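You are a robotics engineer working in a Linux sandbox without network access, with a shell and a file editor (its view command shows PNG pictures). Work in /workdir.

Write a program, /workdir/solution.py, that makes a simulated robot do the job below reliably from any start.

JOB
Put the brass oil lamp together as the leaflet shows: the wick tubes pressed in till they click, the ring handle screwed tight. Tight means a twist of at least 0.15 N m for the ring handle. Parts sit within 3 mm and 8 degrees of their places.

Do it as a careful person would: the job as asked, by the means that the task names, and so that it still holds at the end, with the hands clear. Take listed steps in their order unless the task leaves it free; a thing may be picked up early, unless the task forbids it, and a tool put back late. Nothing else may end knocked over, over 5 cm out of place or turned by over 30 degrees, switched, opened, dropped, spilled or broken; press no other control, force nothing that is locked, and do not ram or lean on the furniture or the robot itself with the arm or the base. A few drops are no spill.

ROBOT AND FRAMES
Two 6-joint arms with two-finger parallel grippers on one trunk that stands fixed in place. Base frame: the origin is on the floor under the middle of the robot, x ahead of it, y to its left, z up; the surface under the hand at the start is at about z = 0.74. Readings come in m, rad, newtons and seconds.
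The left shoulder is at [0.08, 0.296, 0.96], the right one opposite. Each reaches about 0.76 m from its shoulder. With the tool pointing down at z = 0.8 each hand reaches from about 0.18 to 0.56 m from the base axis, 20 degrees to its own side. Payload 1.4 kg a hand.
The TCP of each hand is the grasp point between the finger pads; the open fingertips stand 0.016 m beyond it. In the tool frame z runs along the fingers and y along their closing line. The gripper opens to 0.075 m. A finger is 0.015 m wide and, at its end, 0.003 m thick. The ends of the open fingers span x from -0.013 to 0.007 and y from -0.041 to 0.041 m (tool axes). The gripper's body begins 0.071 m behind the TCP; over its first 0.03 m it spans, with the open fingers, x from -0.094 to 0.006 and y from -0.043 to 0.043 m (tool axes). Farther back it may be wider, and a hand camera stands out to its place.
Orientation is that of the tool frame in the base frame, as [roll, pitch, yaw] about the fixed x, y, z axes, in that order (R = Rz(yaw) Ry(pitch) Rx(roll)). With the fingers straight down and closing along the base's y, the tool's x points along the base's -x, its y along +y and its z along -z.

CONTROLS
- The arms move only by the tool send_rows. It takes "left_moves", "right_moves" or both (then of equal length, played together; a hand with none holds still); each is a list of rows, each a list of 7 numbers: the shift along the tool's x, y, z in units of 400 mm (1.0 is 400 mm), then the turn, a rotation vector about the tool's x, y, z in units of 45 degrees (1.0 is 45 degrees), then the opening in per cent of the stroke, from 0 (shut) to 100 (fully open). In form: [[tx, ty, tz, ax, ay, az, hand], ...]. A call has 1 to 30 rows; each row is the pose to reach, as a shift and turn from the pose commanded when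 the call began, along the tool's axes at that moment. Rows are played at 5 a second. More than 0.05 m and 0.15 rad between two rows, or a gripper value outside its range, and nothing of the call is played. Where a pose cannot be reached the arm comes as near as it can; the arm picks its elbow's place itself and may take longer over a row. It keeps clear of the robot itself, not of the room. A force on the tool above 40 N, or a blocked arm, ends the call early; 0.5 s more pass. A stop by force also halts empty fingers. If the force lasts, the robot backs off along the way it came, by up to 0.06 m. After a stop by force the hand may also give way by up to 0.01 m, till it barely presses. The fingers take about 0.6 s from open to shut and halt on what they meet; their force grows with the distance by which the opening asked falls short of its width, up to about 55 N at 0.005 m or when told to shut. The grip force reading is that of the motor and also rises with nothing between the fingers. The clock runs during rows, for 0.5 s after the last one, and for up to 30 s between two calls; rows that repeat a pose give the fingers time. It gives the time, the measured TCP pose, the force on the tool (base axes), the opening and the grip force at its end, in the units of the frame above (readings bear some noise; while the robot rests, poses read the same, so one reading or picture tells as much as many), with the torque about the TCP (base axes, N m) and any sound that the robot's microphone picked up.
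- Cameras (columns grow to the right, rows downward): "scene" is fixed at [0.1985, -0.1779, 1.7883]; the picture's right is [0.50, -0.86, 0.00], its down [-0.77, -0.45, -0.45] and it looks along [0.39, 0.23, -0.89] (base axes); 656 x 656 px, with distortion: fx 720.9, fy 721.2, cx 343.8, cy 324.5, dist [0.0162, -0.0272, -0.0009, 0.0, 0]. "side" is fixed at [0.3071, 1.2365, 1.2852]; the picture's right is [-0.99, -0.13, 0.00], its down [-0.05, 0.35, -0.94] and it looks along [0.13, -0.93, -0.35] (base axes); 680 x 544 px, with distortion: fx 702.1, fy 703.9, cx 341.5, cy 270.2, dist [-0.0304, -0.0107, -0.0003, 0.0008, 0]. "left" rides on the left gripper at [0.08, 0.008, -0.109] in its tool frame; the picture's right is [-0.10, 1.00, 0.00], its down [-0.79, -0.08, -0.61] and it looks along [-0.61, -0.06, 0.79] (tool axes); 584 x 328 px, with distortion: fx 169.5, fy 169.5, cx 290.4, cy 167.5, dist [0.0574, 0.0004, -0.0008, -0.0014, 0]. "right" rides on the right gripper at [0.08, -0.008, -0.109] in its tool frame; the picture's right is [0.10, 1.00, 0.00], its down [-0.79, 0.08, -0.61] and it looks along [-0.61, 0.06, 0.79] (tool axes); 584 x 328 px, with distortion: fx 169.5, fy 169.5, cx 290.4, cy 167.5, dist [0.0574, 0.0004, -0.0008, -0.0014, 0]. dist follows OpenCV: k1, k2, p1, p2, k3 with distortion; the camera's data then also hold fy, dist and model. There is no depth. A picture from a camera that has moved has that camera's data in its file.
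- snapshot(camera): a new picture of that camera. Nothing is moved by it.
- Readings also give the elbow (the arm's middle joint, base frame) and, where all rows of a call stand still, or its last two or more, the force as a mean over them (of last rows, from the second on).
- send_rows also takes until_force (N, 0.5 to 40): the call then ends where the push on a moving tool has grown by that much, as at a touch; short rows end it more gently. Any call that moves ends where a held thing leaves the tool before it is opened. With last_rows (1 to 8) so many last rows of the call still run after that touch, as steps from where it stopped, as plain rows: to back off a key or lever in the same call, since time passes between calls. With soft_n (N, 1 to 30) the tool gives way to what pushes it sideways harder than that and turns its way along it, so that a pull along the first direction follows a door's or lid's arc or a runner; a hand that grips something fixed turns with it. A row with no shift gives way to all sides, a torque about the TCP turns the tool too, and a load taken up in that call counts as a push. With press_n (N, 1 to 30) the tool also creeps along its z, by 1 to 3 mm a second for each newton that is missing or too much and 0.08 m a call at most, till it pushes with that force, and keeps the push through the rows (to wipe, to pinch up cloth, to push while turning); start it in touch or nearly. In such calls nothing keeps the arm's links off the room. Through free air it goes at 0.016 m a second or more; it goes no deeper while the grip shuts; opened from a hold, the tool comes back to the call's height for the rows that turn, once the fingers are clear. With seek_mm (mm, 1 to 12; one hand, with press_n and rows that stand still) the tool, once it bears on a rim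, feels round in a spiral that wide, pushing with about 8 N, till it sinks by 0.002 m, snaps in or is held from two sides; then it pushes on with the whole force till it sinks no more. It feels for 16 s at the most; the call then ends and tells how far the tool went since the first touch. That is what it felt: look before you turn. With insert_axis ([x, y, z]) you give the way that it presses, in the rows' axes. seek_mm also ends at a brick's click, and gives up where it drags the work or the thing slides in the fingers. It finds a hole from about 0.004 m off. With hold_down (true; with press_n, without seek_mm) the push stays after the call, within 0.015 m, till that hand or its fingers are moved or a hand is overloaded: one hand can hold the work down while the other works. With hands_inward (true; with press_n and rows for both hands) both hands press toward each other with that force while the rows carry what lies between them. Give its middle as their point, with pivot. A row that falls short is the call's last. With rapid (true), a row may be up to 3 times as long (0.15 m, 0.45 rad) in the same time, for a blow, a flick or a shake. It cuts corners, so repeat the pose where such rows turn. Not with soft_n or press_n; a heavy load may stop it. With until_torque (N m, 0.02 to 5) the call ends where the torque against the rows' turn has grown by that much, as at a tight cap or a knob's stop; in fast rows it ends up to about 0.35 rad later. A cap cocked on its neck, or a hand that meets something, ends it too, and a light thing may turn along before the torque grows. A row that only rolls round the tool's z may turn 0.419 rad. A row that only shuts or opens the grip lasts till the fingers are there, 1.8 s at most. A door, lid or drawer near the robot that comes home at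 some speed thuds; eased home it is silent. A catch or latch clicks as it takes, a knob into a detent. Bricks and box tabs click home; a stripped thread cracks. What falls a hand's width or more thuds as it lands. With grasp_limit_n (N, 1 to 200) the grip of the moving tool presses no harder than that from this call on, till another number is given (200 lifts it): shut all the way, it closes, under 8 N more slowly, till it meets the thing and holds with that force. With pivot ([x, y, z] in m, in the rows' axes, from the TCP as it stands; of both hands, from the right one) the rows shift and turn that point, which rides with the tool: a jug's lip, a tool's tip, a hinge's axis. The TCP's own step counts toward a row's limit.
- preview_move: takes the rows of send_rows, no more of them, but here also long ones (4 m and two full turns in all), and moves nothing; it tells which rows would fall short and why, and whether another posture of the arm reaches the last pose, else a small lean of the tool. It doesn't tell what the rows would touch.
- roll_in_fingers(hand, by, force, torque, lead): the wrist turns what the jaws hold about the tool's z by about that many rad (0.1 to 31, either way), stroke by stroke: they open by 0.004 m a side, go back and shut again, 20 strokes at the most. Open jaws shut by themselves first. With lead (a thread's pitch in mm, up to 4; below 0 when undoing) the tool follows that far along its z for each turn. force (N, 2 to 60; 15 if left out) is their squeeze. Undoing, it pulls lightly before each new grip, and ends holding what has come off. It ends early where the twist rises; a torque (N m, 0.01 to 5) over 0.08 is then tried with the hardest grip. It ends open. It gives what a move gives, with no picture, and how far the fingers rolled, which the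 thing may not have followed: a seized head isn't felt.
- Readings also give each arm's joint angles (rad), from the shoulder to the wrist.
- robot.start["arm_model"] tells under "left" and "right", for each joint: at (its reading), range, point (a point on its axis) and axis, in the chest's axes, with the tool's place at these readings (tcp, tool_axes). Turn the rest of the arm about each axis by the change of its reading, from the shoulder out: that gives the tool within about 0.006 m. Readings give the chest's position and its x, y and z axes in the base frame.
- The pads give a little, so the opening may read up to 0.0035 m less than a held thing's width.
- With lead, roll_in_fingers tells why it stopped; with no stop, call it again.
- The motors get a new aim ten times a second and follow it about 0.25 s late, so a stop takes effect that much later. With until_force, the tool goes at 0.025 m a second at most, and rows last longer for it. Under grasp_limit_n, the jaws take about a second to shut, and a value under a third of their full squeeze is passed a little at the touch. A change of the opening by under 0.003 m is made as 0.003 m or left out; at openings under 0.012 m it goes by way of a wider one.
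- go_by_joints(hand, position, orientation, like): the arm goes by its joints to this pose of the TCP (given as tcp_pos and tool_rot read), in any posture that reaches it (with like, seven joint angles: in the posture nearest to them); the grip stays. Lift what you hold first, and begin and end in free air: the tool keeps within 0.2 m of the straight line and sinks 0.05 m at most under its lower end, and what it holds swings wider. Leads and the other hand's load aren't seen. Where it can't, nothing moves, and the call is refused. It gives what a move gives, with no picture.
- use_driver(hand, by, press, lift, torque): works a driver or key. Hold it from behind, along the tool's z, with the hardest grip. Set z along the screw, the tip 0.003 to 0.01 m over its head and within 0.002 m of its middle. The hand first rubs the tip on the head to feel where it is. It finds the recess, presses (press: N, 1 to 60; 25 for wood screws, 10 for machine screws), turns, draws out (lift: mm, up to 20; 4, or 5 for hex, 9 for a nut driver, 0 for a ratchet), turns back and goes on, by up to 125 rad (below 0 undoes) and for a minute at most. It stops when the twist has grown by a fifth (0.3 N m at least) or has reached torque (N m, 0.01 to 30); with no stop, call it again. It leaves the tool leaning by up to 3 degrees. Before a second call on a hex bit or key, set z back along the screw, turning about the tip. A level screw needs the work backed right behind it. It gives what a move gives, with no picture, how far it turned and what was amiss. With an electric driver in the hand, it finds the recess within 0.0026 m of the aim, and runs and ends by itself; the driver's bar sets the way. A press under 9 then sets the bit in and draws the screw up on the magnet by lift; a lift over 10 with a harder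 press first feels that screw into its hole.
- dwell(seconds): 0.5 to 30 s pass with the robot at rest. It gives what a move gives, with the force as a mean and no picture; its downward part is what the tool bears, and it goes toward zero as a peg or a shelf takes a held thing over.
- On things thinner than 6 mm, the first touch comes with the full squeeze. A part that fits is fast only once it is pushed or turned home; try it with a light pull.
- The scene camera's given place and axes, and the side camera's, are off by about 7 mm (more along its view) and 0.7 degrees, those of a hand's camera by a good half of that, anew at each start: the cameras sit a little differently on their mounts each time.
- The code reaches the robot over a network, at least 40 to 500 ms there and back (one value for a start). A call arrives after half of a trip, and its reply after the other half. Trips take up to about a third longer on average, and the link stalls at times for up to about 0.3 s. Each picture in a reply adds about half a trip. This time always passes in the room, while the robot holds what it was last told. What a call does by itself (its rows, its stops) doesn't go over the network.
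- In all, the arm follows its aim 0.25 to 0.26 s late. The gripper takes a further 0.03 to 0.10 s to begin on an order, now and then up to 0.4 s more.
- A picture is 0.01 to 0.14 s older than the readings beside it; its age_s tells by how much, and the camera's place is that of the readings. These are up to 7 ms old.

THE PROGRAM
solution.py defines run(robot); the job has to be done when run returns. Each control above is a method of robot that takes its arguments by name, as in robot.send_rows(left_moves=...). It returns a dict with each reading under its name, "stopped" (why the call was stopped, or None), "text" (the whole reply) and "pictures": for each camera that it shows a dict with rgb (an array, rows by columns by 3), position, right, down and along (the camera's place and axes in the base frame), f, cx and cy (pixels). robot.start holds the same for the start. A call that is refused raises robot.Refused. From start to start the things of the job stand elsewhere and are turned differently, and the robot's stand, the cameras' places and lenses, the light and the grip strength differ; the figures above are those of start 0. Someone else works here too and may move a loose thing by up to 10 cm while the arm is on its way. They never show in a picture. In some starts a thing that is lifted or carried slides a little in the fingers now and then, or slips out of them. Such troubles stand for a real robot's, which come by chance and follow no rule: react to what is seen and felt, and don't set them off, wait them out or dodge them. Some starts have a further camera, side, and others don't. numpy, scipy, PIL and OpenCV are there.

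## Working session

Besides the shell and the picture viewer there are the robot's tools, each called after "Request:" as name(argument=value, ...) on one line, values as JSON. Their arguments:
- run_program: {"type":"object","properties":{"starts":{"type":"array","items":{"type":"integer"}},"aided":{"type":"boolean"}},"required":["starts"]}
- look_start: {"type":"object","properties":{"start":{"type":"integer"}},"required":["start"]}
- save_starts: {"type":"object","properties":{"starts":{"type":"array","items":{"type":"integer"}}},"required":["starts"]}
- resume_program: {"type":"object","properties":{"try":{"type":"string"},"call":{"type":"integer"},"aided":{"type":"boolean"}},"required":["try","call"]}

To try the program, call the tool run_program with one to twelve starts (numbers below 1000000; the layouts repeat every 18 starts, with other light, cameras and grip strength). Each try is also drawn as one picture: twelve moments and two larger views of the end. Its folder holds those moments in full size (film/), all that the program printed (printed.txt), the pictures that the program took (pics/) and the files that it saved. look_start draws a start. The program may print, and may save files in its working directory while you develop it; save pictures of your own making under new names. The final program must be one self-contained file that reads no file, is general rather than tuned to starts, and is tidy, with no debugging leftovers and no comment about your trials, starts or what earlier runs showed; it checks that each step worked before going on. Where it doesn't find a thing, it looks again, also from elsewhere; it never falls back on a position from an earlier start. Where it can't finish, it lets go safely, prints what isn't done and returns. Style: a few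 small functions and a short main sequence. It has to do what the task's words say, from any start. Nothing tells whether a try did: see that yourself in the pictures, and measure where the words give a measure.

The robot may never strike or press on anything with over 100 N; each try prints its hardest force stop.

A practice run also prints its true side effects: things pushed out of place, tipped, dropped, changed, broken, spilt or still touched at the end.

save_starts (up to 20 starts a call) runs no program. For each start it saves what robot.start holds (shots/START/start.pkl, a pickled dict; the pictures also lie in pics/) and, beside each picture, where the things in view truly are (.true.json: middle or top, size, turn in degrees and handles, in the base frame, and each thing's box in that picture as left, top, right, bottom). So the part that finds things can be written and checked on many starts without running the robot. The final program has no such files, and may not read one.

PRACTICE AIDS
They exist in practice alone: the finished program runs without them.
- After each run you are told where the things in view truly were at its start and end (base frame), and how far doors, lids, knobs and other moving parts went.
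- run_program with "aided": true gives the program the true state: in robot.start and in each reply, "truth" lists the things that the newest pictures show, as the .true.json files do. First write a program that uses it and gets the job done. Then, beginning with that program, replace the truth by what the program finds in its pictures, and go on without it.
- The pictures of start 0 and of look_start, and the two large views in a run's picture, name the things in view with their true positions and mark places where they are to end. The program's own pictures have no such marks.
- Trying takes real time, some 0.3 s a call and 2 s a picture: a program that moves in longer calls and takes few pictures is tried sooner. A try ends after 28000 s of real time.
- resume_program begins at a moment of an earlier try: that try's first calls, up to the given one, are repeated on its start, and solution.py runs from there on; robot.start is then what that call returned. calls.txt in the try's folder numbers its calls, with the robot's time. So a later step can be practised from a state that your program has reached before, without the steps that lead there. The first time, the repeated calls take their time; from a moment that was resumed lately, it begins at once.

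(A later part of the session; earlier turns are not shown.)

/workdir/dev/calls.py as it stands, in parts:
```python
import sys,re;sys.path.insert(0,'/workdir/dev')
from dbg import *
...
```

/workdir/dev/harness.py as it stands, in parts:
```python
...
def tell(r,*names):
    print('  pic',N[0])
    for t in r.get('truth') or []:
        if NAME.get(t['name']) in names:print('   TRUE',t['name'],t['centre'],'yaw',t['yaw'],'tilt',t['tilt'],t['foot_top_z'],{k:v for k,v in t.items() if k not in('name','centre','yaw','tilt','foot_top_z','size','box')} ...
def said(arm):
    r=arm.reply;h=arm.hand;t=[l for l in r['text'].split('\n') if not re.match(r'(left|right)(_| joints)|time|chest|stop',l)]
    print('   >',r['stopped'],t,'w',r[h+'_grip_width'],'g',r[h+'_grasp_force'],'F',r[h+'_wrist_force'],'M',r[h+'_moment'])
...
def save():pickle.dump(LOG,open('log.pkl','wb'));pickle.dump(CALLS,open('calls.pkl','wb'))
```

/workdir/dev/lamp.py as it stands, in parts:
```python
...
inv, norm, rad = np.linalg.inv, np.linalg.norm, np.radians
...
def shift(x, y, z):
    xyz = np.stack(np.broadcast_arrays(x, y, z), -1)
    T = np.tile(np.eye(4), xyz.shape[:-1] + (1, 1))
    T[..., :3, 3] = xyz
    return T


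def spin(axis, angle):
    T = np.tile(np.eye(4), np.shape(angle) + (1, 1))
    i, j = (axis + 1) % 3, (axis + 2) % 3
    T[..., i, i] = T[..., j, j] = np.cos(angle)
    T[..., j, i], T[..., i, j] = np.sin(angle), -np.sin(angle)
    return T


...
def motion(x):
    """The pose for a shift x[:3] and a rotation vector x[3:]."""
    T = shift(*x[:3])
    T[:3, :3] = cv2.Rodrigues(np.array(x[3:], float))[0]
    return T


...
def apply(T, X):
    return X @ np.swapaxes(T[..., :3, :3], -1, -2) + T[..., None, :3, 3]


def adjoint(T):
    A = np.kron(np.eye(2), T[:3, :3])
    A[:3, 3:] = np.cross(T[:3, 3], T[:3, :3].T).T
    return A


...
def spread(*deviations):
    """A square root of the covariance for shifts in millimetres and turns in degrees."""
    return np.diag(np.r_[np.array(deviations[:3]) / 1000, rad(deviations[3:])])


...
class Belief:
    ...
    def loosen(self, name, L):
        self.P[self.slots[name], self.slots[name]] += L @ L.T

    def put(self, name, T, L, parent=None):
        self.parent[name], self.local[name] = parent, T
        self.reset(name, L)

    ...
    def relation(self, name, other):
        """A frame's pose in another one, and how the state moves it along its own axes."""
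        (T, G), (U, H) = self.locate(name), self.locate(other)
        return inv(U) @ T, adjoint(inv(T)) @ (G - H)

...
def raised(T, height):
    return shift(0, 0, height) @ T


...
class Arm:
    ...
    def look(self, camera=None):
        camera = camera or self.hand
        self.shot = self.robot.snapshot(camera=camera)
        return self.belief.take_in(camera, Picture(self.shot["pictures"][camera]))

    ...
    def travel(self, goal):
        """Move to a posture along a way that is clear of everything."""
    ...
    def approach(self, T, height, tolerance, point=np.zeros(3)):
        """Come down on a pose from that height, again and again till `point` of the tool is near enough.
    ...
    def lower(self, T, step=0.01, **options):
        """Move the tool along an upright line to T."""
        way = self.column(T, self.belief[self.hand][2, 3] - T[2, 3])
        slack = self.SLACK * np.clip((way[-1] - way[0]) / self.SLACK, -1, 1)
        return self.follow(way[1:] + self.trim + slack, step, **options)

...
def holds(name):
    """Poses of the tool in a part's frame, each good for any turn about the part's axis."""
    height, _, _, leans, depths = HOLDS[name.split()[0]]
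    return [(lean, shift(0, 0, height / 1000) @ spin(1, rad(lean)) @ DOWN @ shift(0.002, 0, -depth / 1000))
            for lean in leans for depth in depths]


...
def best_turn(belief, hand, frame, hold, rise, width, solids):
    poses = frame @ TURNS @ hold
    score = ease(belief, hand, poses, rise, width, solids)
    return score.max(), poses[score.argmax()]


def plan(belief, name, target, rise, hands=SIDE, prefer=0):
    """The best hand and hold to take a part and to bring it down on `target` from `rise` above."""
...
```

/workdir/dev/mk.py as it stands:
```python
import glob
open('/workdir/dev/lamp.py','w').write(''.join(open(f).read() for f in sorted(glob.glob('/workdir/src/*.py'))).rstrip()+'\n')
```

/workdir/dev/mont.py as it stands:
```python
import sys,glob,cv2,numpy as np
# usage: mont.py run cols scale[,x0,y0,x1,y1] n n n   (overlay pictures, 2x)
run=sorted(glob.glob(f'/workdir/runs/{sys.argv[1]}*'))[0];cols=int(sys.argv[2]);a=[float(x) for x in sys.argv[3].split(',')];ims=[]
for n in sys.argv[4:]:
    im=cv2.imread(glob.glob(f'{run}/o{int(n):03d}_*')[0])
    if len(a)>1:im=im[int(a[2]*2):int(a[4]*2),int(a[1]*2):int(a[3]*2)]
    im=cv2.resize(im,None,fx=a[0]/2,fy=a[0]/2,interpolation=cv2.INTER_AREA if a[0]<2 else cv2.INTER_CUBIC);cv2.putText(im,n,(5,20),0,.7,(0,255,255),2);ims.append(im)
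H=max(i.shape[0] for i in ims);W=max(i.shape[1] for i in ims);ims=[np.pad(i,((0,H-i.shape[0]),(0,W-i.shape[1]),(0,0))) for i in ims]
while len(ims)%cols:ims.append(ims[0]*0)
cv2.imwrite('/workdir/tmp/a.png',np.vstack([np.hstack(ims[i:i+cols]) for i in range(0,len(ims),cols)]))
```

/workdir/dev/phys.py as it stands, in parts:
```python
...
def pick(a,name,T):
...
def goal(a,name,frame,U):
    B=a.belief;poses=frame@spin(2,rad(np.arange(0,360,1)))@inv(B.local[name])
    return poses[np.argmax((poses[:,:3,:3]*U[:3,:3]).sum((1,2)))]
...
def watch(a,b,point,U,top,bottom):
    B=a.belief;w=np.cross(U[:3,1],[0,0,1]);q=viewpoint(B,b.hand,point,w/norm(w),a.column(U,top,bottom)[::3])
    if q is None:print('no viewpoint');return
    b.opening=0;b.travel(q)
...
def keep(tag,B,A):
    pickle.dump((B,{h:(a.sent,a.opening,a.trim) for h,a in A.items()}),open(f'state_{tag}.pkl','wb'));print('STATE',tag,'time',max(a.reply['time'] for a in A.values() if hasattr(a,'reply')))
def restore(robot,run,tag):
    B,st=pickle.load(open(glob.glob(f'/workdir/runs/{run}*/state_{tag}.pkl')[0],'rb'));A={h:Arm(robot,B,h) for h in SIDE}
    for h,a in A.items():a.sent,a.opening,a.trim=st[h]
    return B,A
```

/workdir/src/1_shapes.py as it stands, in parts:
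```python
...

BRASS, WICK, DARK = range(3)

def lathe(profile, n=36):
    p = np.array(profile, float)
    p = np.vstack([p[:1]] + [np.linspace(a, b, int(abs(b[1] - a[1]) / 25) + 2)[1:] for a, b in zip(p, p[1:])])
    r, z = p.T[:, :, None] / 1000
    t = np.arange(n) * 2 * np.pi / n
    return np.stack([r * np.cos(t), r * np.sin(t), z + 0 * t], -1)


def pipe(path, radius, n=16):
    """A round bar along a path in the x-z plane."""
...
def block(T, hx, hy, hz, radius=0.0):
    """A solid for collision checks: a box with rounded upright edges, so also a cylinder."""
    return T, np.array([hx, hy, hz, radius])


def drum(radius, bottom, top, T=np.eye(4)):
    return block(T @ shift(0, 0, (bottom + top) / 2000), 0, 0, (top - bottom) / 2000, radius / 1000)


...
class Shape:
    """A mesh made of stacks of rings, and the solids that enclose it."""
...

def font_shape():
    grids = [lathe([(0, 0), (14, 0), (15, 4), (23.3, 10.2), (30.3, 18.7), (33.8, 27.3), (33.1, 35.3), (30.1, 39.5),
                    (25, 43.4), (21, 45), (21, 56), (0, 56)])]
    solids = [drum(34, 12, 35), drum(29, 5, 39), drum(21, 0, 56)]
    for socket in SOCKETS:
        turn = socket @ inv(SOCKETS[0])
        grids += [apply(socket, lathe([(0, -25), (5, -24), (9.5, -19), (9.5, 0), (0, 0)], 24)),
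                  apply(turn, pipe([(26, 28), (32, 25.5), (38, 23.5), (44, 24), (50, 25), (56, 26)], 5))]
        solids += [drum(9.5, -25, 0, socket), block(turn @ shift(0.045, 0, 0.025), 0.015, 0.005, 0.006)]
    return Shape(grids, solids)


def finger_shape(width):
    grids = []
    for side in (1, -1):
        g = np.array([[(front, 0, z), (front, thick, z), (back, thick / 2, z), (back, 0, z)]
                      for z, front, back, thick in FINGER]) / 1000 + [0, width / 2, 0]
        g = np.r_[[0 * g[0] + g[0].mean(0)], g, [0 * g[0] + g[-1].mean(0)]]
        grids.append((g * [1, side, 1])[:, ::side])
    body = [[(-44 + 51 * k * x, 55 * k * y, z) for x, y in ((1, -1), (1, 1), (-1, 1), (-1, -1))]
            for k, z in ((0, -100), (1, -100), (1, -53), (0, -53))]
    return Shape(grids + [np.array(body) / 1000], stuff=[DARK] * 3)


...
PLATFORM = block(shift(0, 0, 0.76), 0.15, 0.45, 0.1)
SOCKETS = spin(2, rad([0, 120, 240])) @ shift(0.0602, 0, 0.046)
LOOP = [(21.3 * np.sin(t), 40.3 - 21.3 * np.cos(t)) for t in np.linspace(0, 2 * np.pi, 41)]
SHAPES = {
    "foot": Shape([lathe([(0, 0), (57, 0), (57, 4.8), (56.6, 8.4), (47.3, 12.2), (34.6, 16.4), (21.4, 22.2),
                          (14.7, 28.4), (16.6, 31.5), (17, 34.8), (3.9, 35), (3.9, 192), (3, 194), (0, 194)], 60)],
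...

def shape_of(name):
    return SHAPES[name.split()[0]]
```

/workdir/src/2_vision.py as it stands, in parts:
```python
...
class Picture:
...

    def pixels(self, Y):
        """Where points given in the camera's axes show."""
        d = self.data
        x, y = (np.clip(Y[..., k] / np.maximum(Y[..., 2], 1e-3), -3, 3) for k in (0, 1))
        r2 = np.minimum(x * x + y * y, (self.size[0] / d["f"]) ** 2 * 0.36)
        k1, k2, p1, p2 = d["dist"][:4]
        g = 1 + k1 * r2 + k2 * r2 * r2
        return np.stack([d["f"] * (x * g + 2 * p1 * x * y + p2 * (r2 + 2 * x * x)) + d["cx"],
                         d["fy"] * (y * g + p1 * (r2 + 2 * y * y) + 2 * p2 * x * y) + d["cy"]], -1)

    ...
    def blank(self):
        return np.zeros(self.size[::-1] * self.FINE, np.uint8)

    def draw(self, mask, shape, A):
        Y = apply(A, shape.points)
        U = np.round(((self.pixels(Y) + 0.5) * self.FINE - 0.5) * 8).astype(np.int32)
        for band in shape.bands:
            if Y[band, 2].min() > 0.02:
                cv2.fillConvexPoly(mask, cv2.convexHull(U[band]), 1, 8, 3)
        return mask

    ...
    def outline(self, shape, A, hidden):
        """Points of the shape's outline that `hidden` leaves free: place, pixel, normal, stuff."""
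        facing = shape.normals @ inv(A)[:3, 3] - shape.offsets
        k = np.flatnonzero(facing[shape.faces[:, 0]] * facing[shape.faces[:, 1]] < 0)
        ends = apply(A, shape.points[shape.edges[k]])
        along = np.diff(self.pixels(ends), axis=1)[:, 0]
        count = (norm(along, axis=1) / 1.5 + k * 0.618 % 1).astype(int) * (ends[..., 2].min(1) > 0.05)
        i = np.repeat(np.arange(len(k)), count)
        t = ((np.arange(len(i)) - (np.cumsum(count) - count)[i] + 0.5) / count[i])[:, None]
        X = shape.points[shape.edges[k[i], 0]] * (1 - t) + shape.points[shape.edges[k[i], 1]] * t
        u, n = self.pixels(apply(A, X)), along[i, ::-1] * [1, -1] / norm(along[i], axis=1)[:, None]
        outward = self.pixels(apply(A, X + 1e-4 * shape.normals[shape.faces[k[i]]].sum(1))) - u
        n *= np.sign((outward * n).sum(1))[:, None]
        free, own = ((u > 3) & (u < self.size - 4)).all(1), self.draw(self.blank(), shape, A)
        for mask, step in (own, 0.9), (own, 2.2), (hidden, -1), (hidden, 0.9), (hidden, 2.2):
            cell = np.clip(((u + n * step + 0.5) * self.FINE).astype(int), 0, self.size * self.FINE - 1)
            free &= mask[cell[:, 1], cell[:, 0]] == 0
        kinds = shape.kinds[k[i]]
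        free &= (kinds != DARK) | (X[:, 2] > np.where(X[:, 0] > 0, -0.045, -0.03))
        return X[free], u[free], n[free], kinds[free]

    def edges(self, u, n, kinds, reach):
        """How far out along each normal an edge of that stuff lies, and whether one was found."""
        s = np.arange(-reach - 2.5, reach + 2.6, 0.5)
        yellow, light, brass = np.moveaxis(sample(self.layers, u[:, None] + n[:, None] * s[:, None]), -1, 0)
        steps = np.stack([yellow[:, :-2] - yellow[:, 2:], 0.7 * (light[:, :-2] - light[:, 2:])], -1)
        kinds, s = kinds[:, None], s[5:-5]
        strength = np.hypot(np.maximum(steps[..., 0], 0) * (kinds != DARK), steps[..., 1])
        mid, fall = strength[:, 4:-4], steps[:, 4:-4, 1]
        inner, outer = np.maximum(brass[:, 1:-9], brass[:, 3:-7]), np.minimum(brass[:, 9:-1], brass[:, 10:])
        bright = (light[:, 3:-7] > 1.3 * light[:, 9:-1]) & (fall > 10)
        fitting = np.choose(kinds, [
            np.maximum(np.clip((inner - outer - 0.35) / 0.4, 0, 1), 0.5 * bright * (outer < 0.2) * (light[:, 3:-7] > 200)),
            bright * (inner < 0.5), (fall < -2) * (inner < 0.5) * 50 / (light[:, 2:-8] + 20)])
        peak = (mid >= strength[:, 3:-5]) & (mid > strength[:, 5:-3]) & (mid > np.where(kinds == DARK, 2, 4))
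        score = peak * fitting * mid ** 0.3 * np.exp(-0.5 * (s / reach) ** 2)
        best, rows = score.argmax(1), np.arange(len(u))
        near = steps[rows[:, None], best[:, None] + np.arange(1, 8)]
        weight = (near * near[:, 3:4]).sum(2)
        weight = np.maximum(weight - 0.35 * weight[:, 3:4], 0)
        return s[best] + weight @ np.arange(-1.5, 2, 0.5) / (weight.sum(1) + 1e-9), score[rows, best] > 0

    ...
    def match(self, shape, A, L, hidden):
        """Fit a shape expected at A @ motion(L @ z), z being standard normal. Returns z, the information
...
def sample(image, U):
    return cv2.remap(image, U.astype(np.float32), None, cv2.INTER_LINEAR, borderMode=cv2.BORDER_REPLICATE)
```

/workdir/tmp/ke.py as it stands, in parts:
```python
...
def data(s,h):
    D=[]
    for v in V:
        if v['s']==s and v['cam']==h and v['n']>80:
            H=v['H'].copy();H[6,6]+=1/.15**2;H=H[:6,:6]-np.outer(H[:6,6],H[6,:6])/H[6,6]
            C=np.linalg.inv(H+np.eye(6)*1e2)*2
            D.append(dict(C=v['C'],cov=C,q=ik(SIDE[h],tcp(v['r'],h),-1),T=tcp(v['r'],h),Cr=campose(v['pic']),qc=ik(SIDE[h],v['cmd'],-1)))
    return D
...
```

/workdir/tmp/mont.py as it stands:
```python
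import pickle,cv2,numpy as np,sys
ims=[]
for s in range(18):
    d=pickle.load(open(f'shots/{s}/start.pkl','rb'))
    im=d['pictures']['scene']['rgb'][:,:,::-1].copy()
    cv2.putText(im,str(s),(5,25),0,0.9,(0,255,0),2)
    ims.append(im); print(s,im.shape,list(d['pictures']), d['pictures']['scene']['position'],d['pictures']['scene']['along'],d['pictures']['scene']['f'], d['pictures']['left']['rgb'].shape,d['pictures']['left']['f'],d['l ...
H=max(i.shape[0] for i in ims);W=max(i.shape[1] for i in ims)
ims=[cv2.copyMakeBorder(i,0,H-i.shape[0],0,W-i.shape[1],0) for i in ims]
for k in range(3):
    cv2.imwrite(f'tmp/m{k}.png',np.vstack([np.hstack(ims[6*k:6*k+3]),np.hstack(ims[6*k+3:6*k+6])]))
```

View /workdir/tmp/a.png

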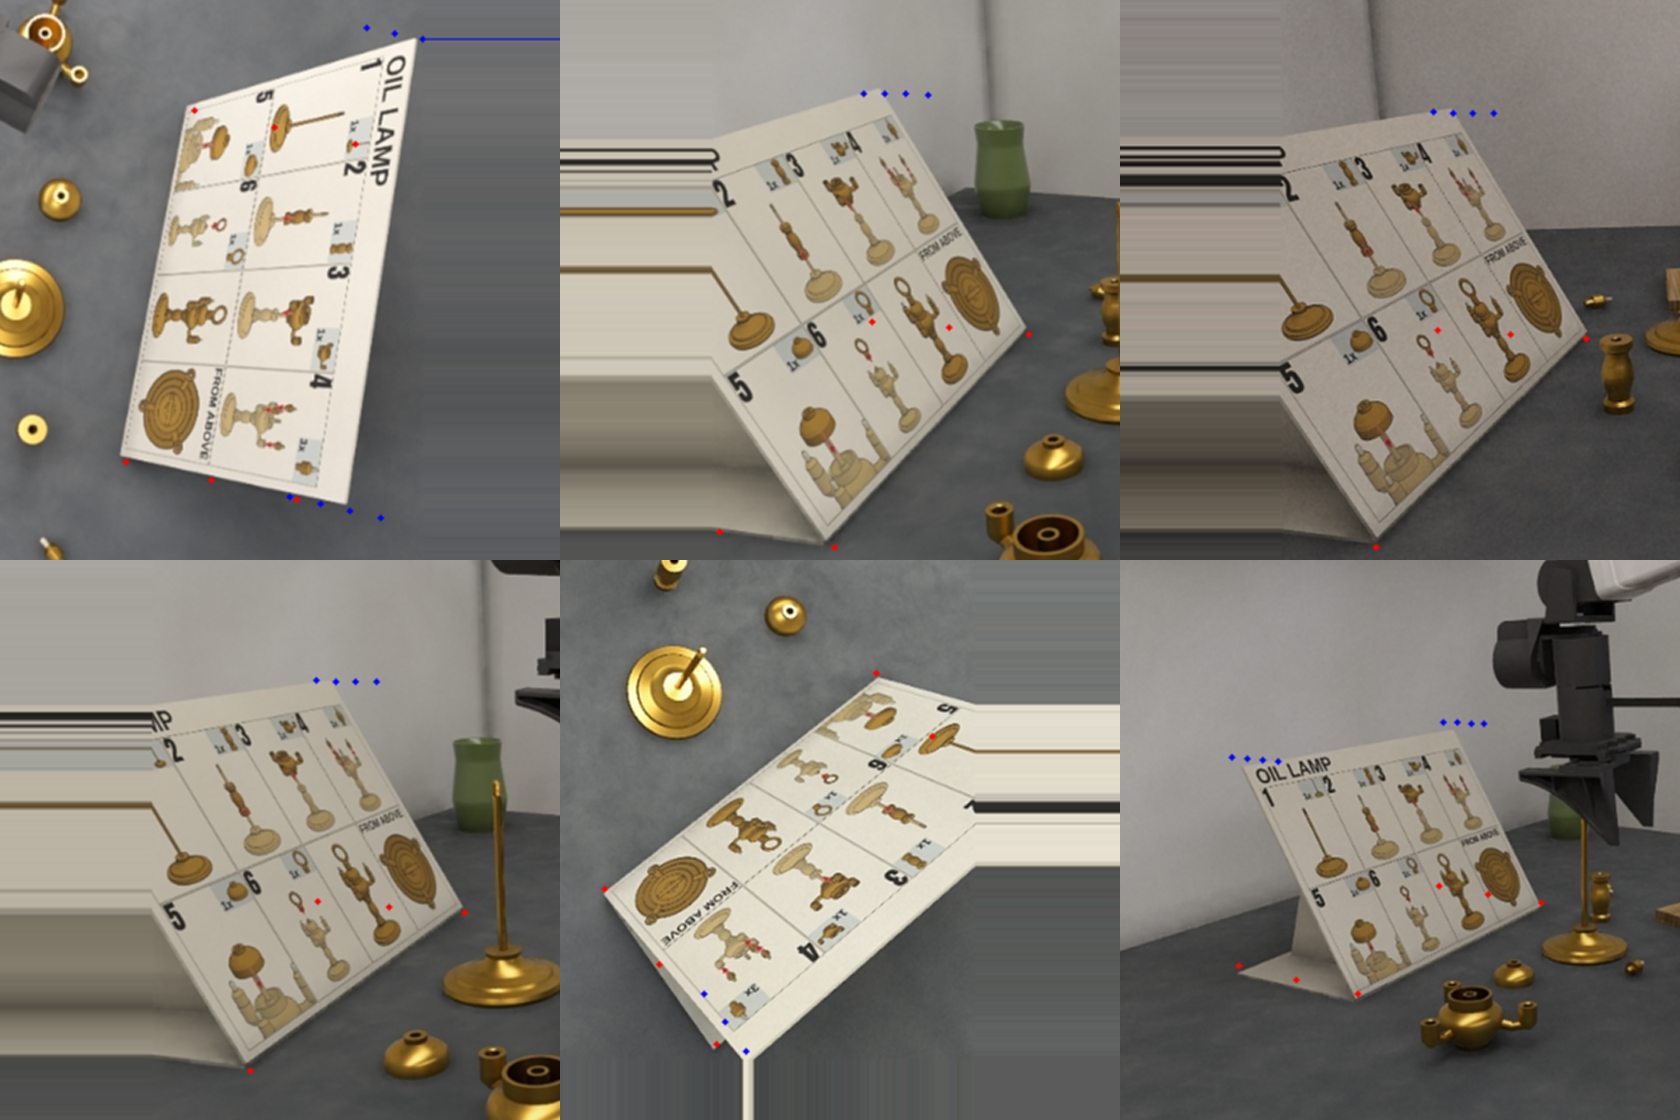

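```bash
cd /workdir
python - <<'EOF'
s=open('src/1_shapes.py').read()
a=s.index('def font_shape');b=s.index('def finger_shape')
s=s[:a]+'''def font_shape():
    grids = [lathe([(0, 0), (16.6, 0), (16.5, 2.6), (24.5, 10.8), (30.8, 18.9), (34.1, 27.5), (33.4, 34.5),
                    (31.1, 38.7), (24.6, 42.4), (23, 45.2), (23, 56), (0, 56)])]
    solids = [drum(34, 12, 35), drum(30, 5, 39), drum(23, 0, 56)]
    for socket in SOCKETS:
        turn = socket @ inv(SOCKETS[0])
        grids += [apply(socket, lathe([(0, -26), (3.9, -25.9), (9, -19.5), (9.4, 0), (0, 0)], 24)),
                  apply(turn, pipe([(26, 28.8), (32, 25.5), (38, 22.8), (44, 22), (50, 23.2), (56, 24.9)], 5.2))]
        solids += [drum(9.5, -26, 0, socket), block(turn @ shift(0.045, 0, 0.024), 0.015, 0.005, 0.007)]
    return Shape(grids, solids)


def slab(T, hx, hy, hz, stuff, others=()):
    sides = np.linspace([(1, -1), (1, 1), (-1, 1), (-1, -1)], [(1, 1), (-1, 1), (-1, -1), (1, -1)], 6, False, axis=1)
    grid = [np.pad(sides.reshape(-1, 2) * [k * hx, k * hy], ((0, 0), (0, 1)), constant_values=z)
            for k, z in ((0, -hz), (1, -hz), (1, hz), (0, hz))]
    return Shape([apply(T, np.array(grid))], [block(T, hx, hy, hz), *others], [stuff])


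'''+s[b:]
a=s.index('SOCKETS = ');b=s.index('def shape_of')
s=s[:a]+'''SOCKETS = spin(2, rad([0, 120, 240])) @ shift(0.0603, 0, 0.046)
FACE = spin(0, rad(-30)) @ shift(0, 0, 0.153)  # of the leaflet, from the middle of its front edge
HALF_STEM = [(0, 0), (15, 0), (15, 8), (10.9, 10.6), (10.3, 16), (13.4, 24.7), (15.2, 31.5)]
LOOP = [(21.2 * np.sin(t), 40.5 - 21.1 * np.cos(t)) for t in np.linspace(0, 2 * np.pi, 41)]
SHAPES = {
    "foot": Shape([lathe([(0, 0), (57, 0), (57, 4.8), (56.6, 8.4), (47.3, 12.2), (34.6, 16.4), (21.4, 22.2),
                          (14.7, 28.4), (16.6, 31.5), (17, 34.8), (3.9, 35), (3.9, 192), (3, 194), (0, 194)], 60)],
                  [drum(57, 0, 14), drum(36, 0, 24), drum(17, 0, 35), drum(4, 0, 194)]),
    "stem": Shape([lathe(HALF_STEM + [(r, 70 - z) for r, z in HALF_STEM[::-1]])], [drum(15.5, 0, 70)]),
    "font": font_shape(),
    "tube": Shape([lathe([(0, 0), (4.6, 0), (5.1, 10.3), (8.85, 10.3), (8.85, 22.4), (4.3, 27.7), (0, 27.7)], 24),
                   lathe([(0, 27), (3.2, 27), (3.2, 36), (2, 38), (0, 38)], 16)],
                  [drum(5, 0, 38), drum(9, 11, 26)], [BRASS, WHITE]),
    "cover": Shape([lathe([(0, 0), (24.6, 0), (24.6, 8.7), (22.7, 12.7), (19.4, 15.6), (11.5, 18.8), (8.8, 21.2),
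                           (8.8, 25), (0, 25)])], [drum(25, 0, 15), drum(12, 0, 25)]),
    "ring": Shape([lathe([(0, 0), (11, 0), (10.8, 14), (6, 20.4), (0, 20.4)], 24), pipe(LOOP, 3.9)],
                  [drum(11, 0, 18), drum(26, -4.5, 4.5, shift(0, 0, 0.0405) @ spin(0, np.pi / 2))]),
    "board": slab(shift(0, 0, 0.009), 0.075, 0.05, 0.009, BRASS),
    "leaflet": slab(FACE, 0.21, 0.003, 0.153, WHITE,
                    [block(FACE, 0.22, 0.012, 0.16), block(shift(0, 0.1, 0), 0.215, 0.1, 0.006)]),
}


'''+s[b:]
s=s.replace('BRASS, WICK, DARK','BRASS, WHITE, DARK')
open('src/1_shapes.py','w').write(s)

s=open('src/2_vision.py').read()
s=s.replace('''        free &= (kinds != DARK) | (X[:, 2] > np.where(X[:, 0] > 0, -0.045, -0.03))
''','''        free &= (kinds == BRASS) | (kinds == DARK) & (X[:, 2] > np.where(X[:, 0] > 0, -0.045, -0.03))
''')
s=s.replace('''        fitting = np.choose(kinds, [
            np.maximum(np.clip((inner - outer - 0.35) / 0.4, 0, 1), 0.5 * bright * (outer < 0.2) * (light[:, 3:-7] > 200)),
            bright * (inner < 0.5), (fall < -2) * (inner < 0.5) * 50 / (light[:, 2:-8] + 20)])
''','''        shiny = 0.5 * bright * (outer < 0.2) * (light[:, 3:-7] > 200)
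        fitting = np.where(kinds == DARK, (fall < -2) * (inner < 0.5) * 50 / (light[:, 2:-8] + 20),
                           np.maximum(np.clip((inner - outer - 0.35) / 0.4, 0, 1), shiny))
''')
s=s.replace('''    def pixels(self, Y):''','''    def coarse(self, mask, margin=0):
        """A fine mask as one of pixels, grown by a margin."""
        share = cv2.resize(mask * 255, tuple(self.size), interpolation=cv2.INTER_AREA)
        return cv2.dilate(share, np.ones((2 * margin + 1,) * 2)) > 127

    def erase(self, where, brass=0):
        self.layers[..., 2] = self.brass = np.where(where, brass, self.brass).astype(np.float32)

    def discount(self, board):
        """Where the wooden board is, only what is yellower than its wood counts as brass."""
        inside = self.coarse(board)
        if inside.sum() > 50:
            wood = min(np.percentile(self.colour[inside], 40), 0.45)
            self.erase(self.coarse(board, 4), self.brass * np.clip((self.colour - wood - 0.04) / 0.12, 0, 1))

    def pixels(self, Y):''')
s=s.replace('''    def edges(self, u, n, kinds, reach):''','''    def likeness(self, shape, A, hidden):
        """How much more brass there is within a shape than round it, and how light its white parts are."""
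        own, seen = self.draw(self.blank(), shape, A), ~self.coarse(hidden)
        inside, around = self.coarse(own) & seen, self.coarse(own, 4) & ~self.coarse(own, 1) & seen
        if inside.sum() < max(20, 0.04 * own.sum()) or not around.any():
            return 0.0
        bonus = 0.0
        if WHITE in shape.kinds:
            inside &= ~self.coarse(self.draw(self.blank(), WICK, A))
            u = self.pixels(apply(A, np.array([[[0, 0, 0.032], [0, 0, 0.034]]])))
            bonus = np.clip(sample(self.light, u).max() / np.median(self.light[around]) - 1, 0, 0.4) / 2 - 0.15
            bonus -= 0.2 * sample(self.brass, u).min()
        return self.brass[inside].sum() / (inside.sum() + 1) - self.brass[around].mean() + bonus

    def edges(self, u, n, kinds, reach):''')
open('src/2_vision.py','w').write(s)
s=open('src/1_shapes.py').read()
s=s.replace('''SHAPES = {
''','''WICK = [lathe([(0, 27), (3.2, 27), (3.2, 36), (2, 38), (0, 38)], 16)]
SHAPES = {
''')
s=s.replace('''(0, 27.7)], 24),
                   lathe([(0, 27), (3.2, 27), (3.2, 36), (2, 38), (0, 38)], 16)],''','''(0, 27.7)], 24)]
                  + WICK,''')
open('src/1_shapes.py','w').write(s)
s=open('src/2_vision.py').read()
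s=s.replace("self.draw(self.blank(), WICK, A)","self.draw(self.blank(), Shape(WICK), A)")
open('src/2_vision.py','w').write(s)
EOF
python dev/mk.py && cat > tmp/r3.py <<'EOF'
import sys,time;sys.path.insert(0,'dev')
from dbg import *
L=pickle.load(open('runs/021_start23/log.pkl','rb'));B,_=pickle.load(open('runs/020_start23/state_cover.pkl','rb'))
ring=shape_of('ring');ims=[];board=shift(.524,-.147,.74)@spin(2,rad(-64))
for e in L:
    p=Picture(e['data']);A=e['rel']['ring'];V=e['rel']['foot']@inv(B['foot']);t0=time.time()
    Ab=V@board;Lb=spread(5,5,3,1,1,2);z,_,sh,c=p.match(shape_of('board'),Ab,Lb,p.draw(p.blank(),ring,A));print('board',sh,c,z);Ab=Ab@motion(Lb@z)
    p.discount(p.draw(p.blank(),shape_of('board'),Ab));res=[];M=shift(*ring.middle)
    for r in(-60,-30,0,30,60,90):
        for t in(-20,0,20):
            A1=A@M@spin(2,rad(r))@spin(0,rad(t))@inv(M);Lr=adjoint(M)@spread(4,4,4,10,10,12)
            z,_,sh,c=p.match(ring,A1,Lr,p.blank());A2=A1@motion(Lr@z);res.append((sh+p.likeness(ring,A2,p.blank()),sh,r,t,A2))
    res.sort(key=lambda x:-x[0]);print(time.time()-t0)
    for x in res[:3]:W=inv(V)@x[4];print(np.round(x[:4],2),W[:3,3],W[:3,2],W[:3,1])
    if e['n']==1:pickle.dump(inv(V)@res[0][4],open('tmp/ring23.pkl','wb'))
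    im=np.ascontiguousarray(np.vstack([p.data['rgb'][:,:,::-1],np.dstack([p.brass*255]*3).astype(np.uint8)]))
    for sh,a in((ring,res[0][4]),(shape_of('board'),Ab)):
        for u in p.outline(sh,a,p.blank())[1]:cv2.circle(im,tuple(np.round(u).astype(int)),0,(0,0,255),-1)
    ims.append(im)
cv2.imwrite('tmp/a.png',np.hstack(ims[:3]))
EOF
python tmp/r3.py
```

```text
board 0.8309178743961353 207 [-0.2026 -0.2779  0.0385 -0.2548 -0.0501  0.0244]
0.5371325016021729
[ 1.7  0.8 30.   0. ] [ 0.626  -0.1805  0.7511] [-0.8284 -0.5435  0.1351] [ 0.3938 -0.3937  0.8306]
[  1.69   0.8  -30.     0.  ] [ 0.626  -0.1805  0.7511] [-0.8297 -0.5418  0.1343] [ 0.3934 -0.3968  0.8293]
[1.69 0.79 0.   0.  ] [ 0.626  -0.1805  0.7511] [-0.8289 -0.5429  0.1345] [ 0.3936 -0.3952  0.83  ]
board 0.9710982658959537 173 [ 0.7409 -0.911   0.1026 -0.1367 -0.1098  0.3478]
0.45368385314941406
[  1.51   0.73   0.   -20.  ] [ 0.6272 -0.187   0.7489] [-0.8381 -0.5222  0.1579] [ 0.4018 -0.3949  0.8262]
[1.51 0.74 0.   0.  ] [ 0.6265 -0.1863  0.7494] [-0.8354 -0.5299  0.1462] [ 0.4021 -0.4078  0.8198]
[  1.51   0.74 -30.     0.  ] [ 0.6266 -0.1863  0.7496] [-0.836  -0.5294  0.1445] [ 0.3996 -0.4068  0.8215]
board 0.9912280701754386 114 [ 1.1832 -0.4693  0.1168 -0.1692 -0.0556  0.0779]
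0.456984281539917
[1.33 0.61 0.   0.  ] [ 0.6291 -0.1856  0.7503] [-0.831  -0.542   0.1254] [ 0.3839 -0.3955  0.8344]
[  1.3    0.58 -30.   -20.  ] [ 0.6296 -0.1854  0.7503] [-0.8241 -0.5576  0.0995] [ 0.3757 -0.4068  0.8327]
[  1.26   0.67   0.   -20.  ] [ 0.6316 -0.1857  0.7487] [-0.8589 -0.4508  0.243 ] [ 0.4451 -0.4224  0.7896]
board 0.21212121212121213 33 [ 0.0299  0.0282  0.0146  0.0828 -0.1375  0.0043]
0.4789860248565674
[1.45 0.68 0.   0.  ] [ 0.6271 -0.1809  0.7509] [-0.8282 -0.5437  0.1356] [ 0.3958 -0.3964  0.8284]
[  1.43   0.66 -30.     0.  ] [ 0.627  -0.1809  0.7506] [-0.8283 -0.5426  0.1394] [ 0.3988 -0.3962  0.8271]
[ 1.33  0.6  30.   20.  ] [ 0.6285 -0.1796  0.75  ] [-0.8259 -0.5473  0.1356] [ 0.3993 -0.398   0.8259]
```

View /workdir/tmp/a.png

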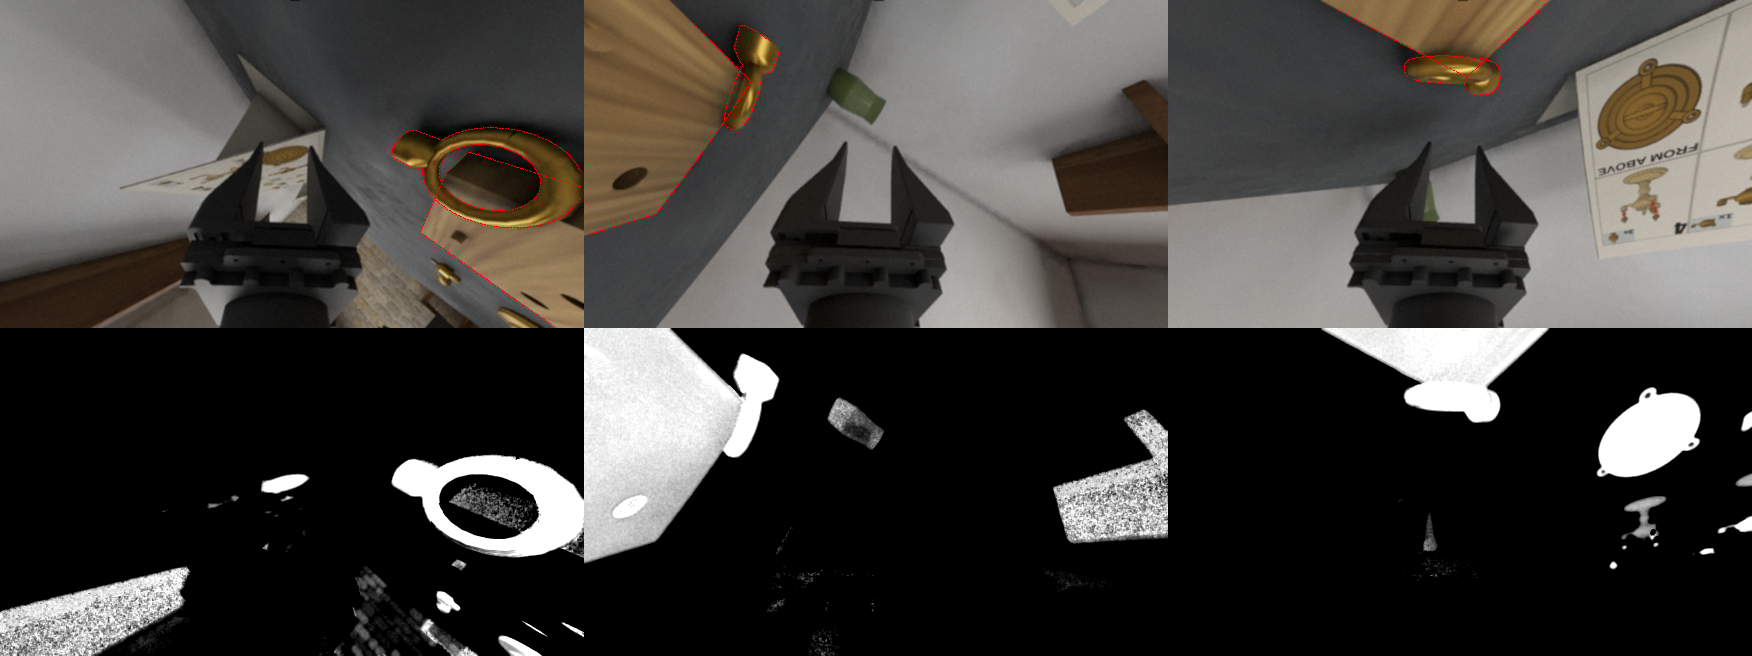

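```bash
cd /workdir && python - <<'EOF'
s=open('src/2_vision.py').read()
s=s.replace('''            if Y[band, 2].min() > 0.02:
                cv2.fillConvexPoly(mask, cv2.convexHull(U[band]), 1, 8, 3)
''','''            ahead = band[Y[band, 2] > 0.02]
            if len(ahead) > 2:
                cv2.fillConvexPoly(mask, cv2.convexHull(U[ahead]), 1, 8, 3)
''')
open('src/2_vision.py','w').write(s)
EOF
python dev/mk.py; cat > tmp/p2.py <<'EOF'
import sys,time;sys.path.insert(0,'dev')
from dbg import *
B,_=pickle.load(open('runs/020_start23/state_cover.pkl','rb'))
B.put('ring',pickle.load(open('tmp/ring23.pkl','rb')),spread(3,3,3,3,3,3));B.fixtures=[block(shift(.524,-.147,.749)@spin(2,rad(-64)),.075,.05,.009)]
for lean,hold in holds('ring'):
    a,T=best_turn(B,'right',B['ring'],hold,.05,.038,B.solids())
    b,U=best_turn(B,'right',B['foot']@shift(0,0,.19),hold,.03,.038,B.solids(['ring']))
    print(lean,round(a,2),round(b,2),end=' | ')
EOF
python tmp/p2.py
```

```text
-130 -inf -inf | -130 -inf -inf | -120 -inf -inf | -120 -inf -inf | -110 -inf -inf | -110 -inf -inf | -100 -inf -inf | -100 -inf -inf | -90 -inf -0.35 | -90 -inf -0.35 | -80 -inf -0.29 | -80 -inf -0.29 | -70 -inf -0.28 | -70 -inf -0.28 | -60 -inf -0.28 | -60 -inf -0.26 | -50 -inf -0.27 | -50 -inf -0.25 | -40 -inf -0.27 | -40 -inf -0.24 | 40 -inf -0.32 | 40 -inf -0.3 | 50 -inf -0.3 | 50 -inf -0.28 | 60 -inf -0.3 | 60 -1.11 -0.27 | 70 -inf -0.36 | 70 -inf -0.35 | 80 -inf -0.71 | 80 -inf -0.65 | 90 -inf -inf | 90 -inf -inf | 100 -inf -inf | 100 -inf -inf | 110 -inf -inf | 110 -inf -inf | 120 -inf -inf | 120 -inf -inf | 130 -inf -inf | 130 -inf -inf | 
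```

```bash
cd /workdir && cat > solution.py <<'EOF'
import sys;sys.path.insert(0,'/workdir/dev')
from phys import *
def run(robot):
  try:
    B,A=restore(robot,'020','cover');a,b=A['right'],A['left']
    B.put('ring',pickle.load(open('/workdir/tmp/ring23.pkl','rb')),spread(3,3,3,3,3,3));B.fixtures=[block(shift(.524,-.147,.749)@spin(2,rad(-64)),.075,.05,.009)]
    p=plan(B,'ring',B['foot']@shift(0,0,.19),.03,prefer=60)
    sc,h,T,U,lean=p;a=A[h];b=A[PARTNER[h]];name='ring';mouth=shift(0,0,.194)
    pick(a,name,T);top=lambda:goal(a,name,B['foot']@mouth,U);off=lambda:(inv(mouth)@B.relation(name,'foot')[0])[:3,3]
    a.travel(B.aim(h,raised(top(),.03)));a.look()
    watch(a,b,(B['foot']@mouth)[:3,3],top(),.02,-.008);b.look()
    for n in range(3):
        a.approach(raised(top(),.005),.025,.0008,B.local[name][:3,3]);a.look();b.look();print('  off',off()*1000)
        if norm(off()[:2])<.001:break
    a.lower(raised(top(),-.012),.004);said(a);B.loosen(name,spread(.5,.5,.5,1,1,1));b.look();tell(b.shot,'foot','ring');print('  off',off()*1000)
    keep('ring',B,A)
  finally: save()
EOF
```

```text
(no output)
```

Request:
resume_program(try="020_start23", call=280, aided=true)

```text
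start 23: the program ran to its end; ended at 536 s after 25 calls; force stops 0; side effects: lucerna handle is still touched; picture: runs/023_start23/film.png
truly, at the start (base frame, m): lamp foot middle [0.563, 0.068, 0.837], turned 41.0 degrees; lamp stem middle [0.547, 0.253, 0.775], turned 57.0 degrees; oil font middle [0.348, 0.276, 0.768], turned -158.0 degrees; font cover middle [0.554, -0.271, 0.753], turned -57.0 degrees; wick tube middle [0.47, 0.2, 0.749], turned -108.0 degrees; wick tube middle [0.39, 0.12, 0.749], turned -34.0 degrees; wick tube middle [0.434, 0.054, 0.749], turned 22.0 degrees; ring handle middle [0.6, -0.198, 0.755], turned -62.0 degrees; parts board middle [0.524, -0.147, 0.753], turned -64.0 degrees
truly, at the end (base frame, m): lamp foot middle [0.334, 0.0, 0.837], turned -4.0 degrees; lamp stem middle [0.333, 0.0, 0.81], turned 47.0 degrees; oil font middle [0.349, -0.001, 0.873], turned 88.0 degrees; font cover middle [0.334, 0.0, 0.913], turned -20.0 degrees; wick tube middle [0.306, 0.053, 0.899], turned 65.0 degrees; wick tube middle [0.39, 0.12, 0.749], turned -34.0 degrees; wick tube middle [0.434, 0.054, 0.749], turned 22.0 degrees; ring handle middle [0.334, 0.0, 0.964], turned 34.0 degrees; parts board middle [0.524, -0.147, 0.753], turned -64.0 degrees
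   > None [] w 0.0215 g 51.0 F [-1.9, -0.4, 1.8] M [-0.01, 0.11, 0.04]
  lifted [-0.4383 -1.6553 48.9047] [2.5, 0.8, -1.66]
  pic 3
   TRUE ring handle [0.597, -0.197, 0.803] yaw -60.0 tilt 83 [0.775, 0.831] 
 est [ 0.6269 -0.1813  0.7985] [-0.822  -0.5545  0.13  ] moved in hand [ 1.8 -2.   0.  -0.8  1.  -1. ]
  off [-1.0786  1.462   4.6083]
  off [-0.5537  1.3801  5.743 ]
  off [-0.3941  0.6826  3.9962]
   > None [] w 0.0209 g 50.7 F [-0.8, -1.0, 2.8] M [0.03, 0.22, -0.02]
  pic 12
   TRUE lamp foot [0.334, 0.0, 0.837] yaw -4.0 tilt 0 [0.74, 0.934] 
   TRUE ring handle [0.334, 0.0, 0.964] yaw 34.0 tilt 0 [0.931, 0.997] 
  off [ 0.5913  0.0098 -5.2108]
STATE ring time 534.9
```

```bash
cd /workdir && cat runs/023_start23/pics.txt; python dev/mont.py 023 2 1.4 2 3 9 10 11 12
```

```text
 pic 1 right right:177/0.93/2.6 ring:221/0.46/1.6
   miss [0.2 1.  0.9] [-2. -4. 12. -9.  1. -1.]
 pic 2 right right:156/0.97/2.7 ring:227/0.60/1.2
 pic 3 right ring:189/0.89/2.2
 pic 4 right font:15/0.73/0.4 ring:172/0.74/1.2 t1:16/0.44/0.8
 pic 5 left left:94/0.99/0.7
   miss [-0.6 -2.5 -2.7] [-1. -4. -1.  1.  2.  7.]
   miss [-0.2  0.7 -0.5] [-3. -5. -1.  4.  3.  7.]
 pic 6 right font:36/0.97/1.1 ring:160/0.74/1.0 t1:29/0.38/0.6 t2:22/0.50/0.1
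 pic 7 left left:94/0.99/0.6
   miss [0.2 0.5 1.3] [-2. -2.  1.  2. -0.  3.]
 pic 8 right font:34/0.97/0.8 ring:159/0.74/0.8 t1:29/0.34/0.5 t2:22/0.59/0.4
 pic 9 left left:94/0.99/0.6
   miss [-0.1 -0.9 -0.1] [-2.  1. -5.  7.  1.  3.]
   miss [ 0.4 -0.2 -0.5] [-1. -7.  4. -6.  4. 11.]
 pic 10 right font:33/1.00/0.6 ring:160/0.49/1.0 t1:30/0.27/0.8 t2:22/0.41/0.1
 pic 11 left left:94/0.99/0.5
 pic 12 left left:94/0.99/0.5
```

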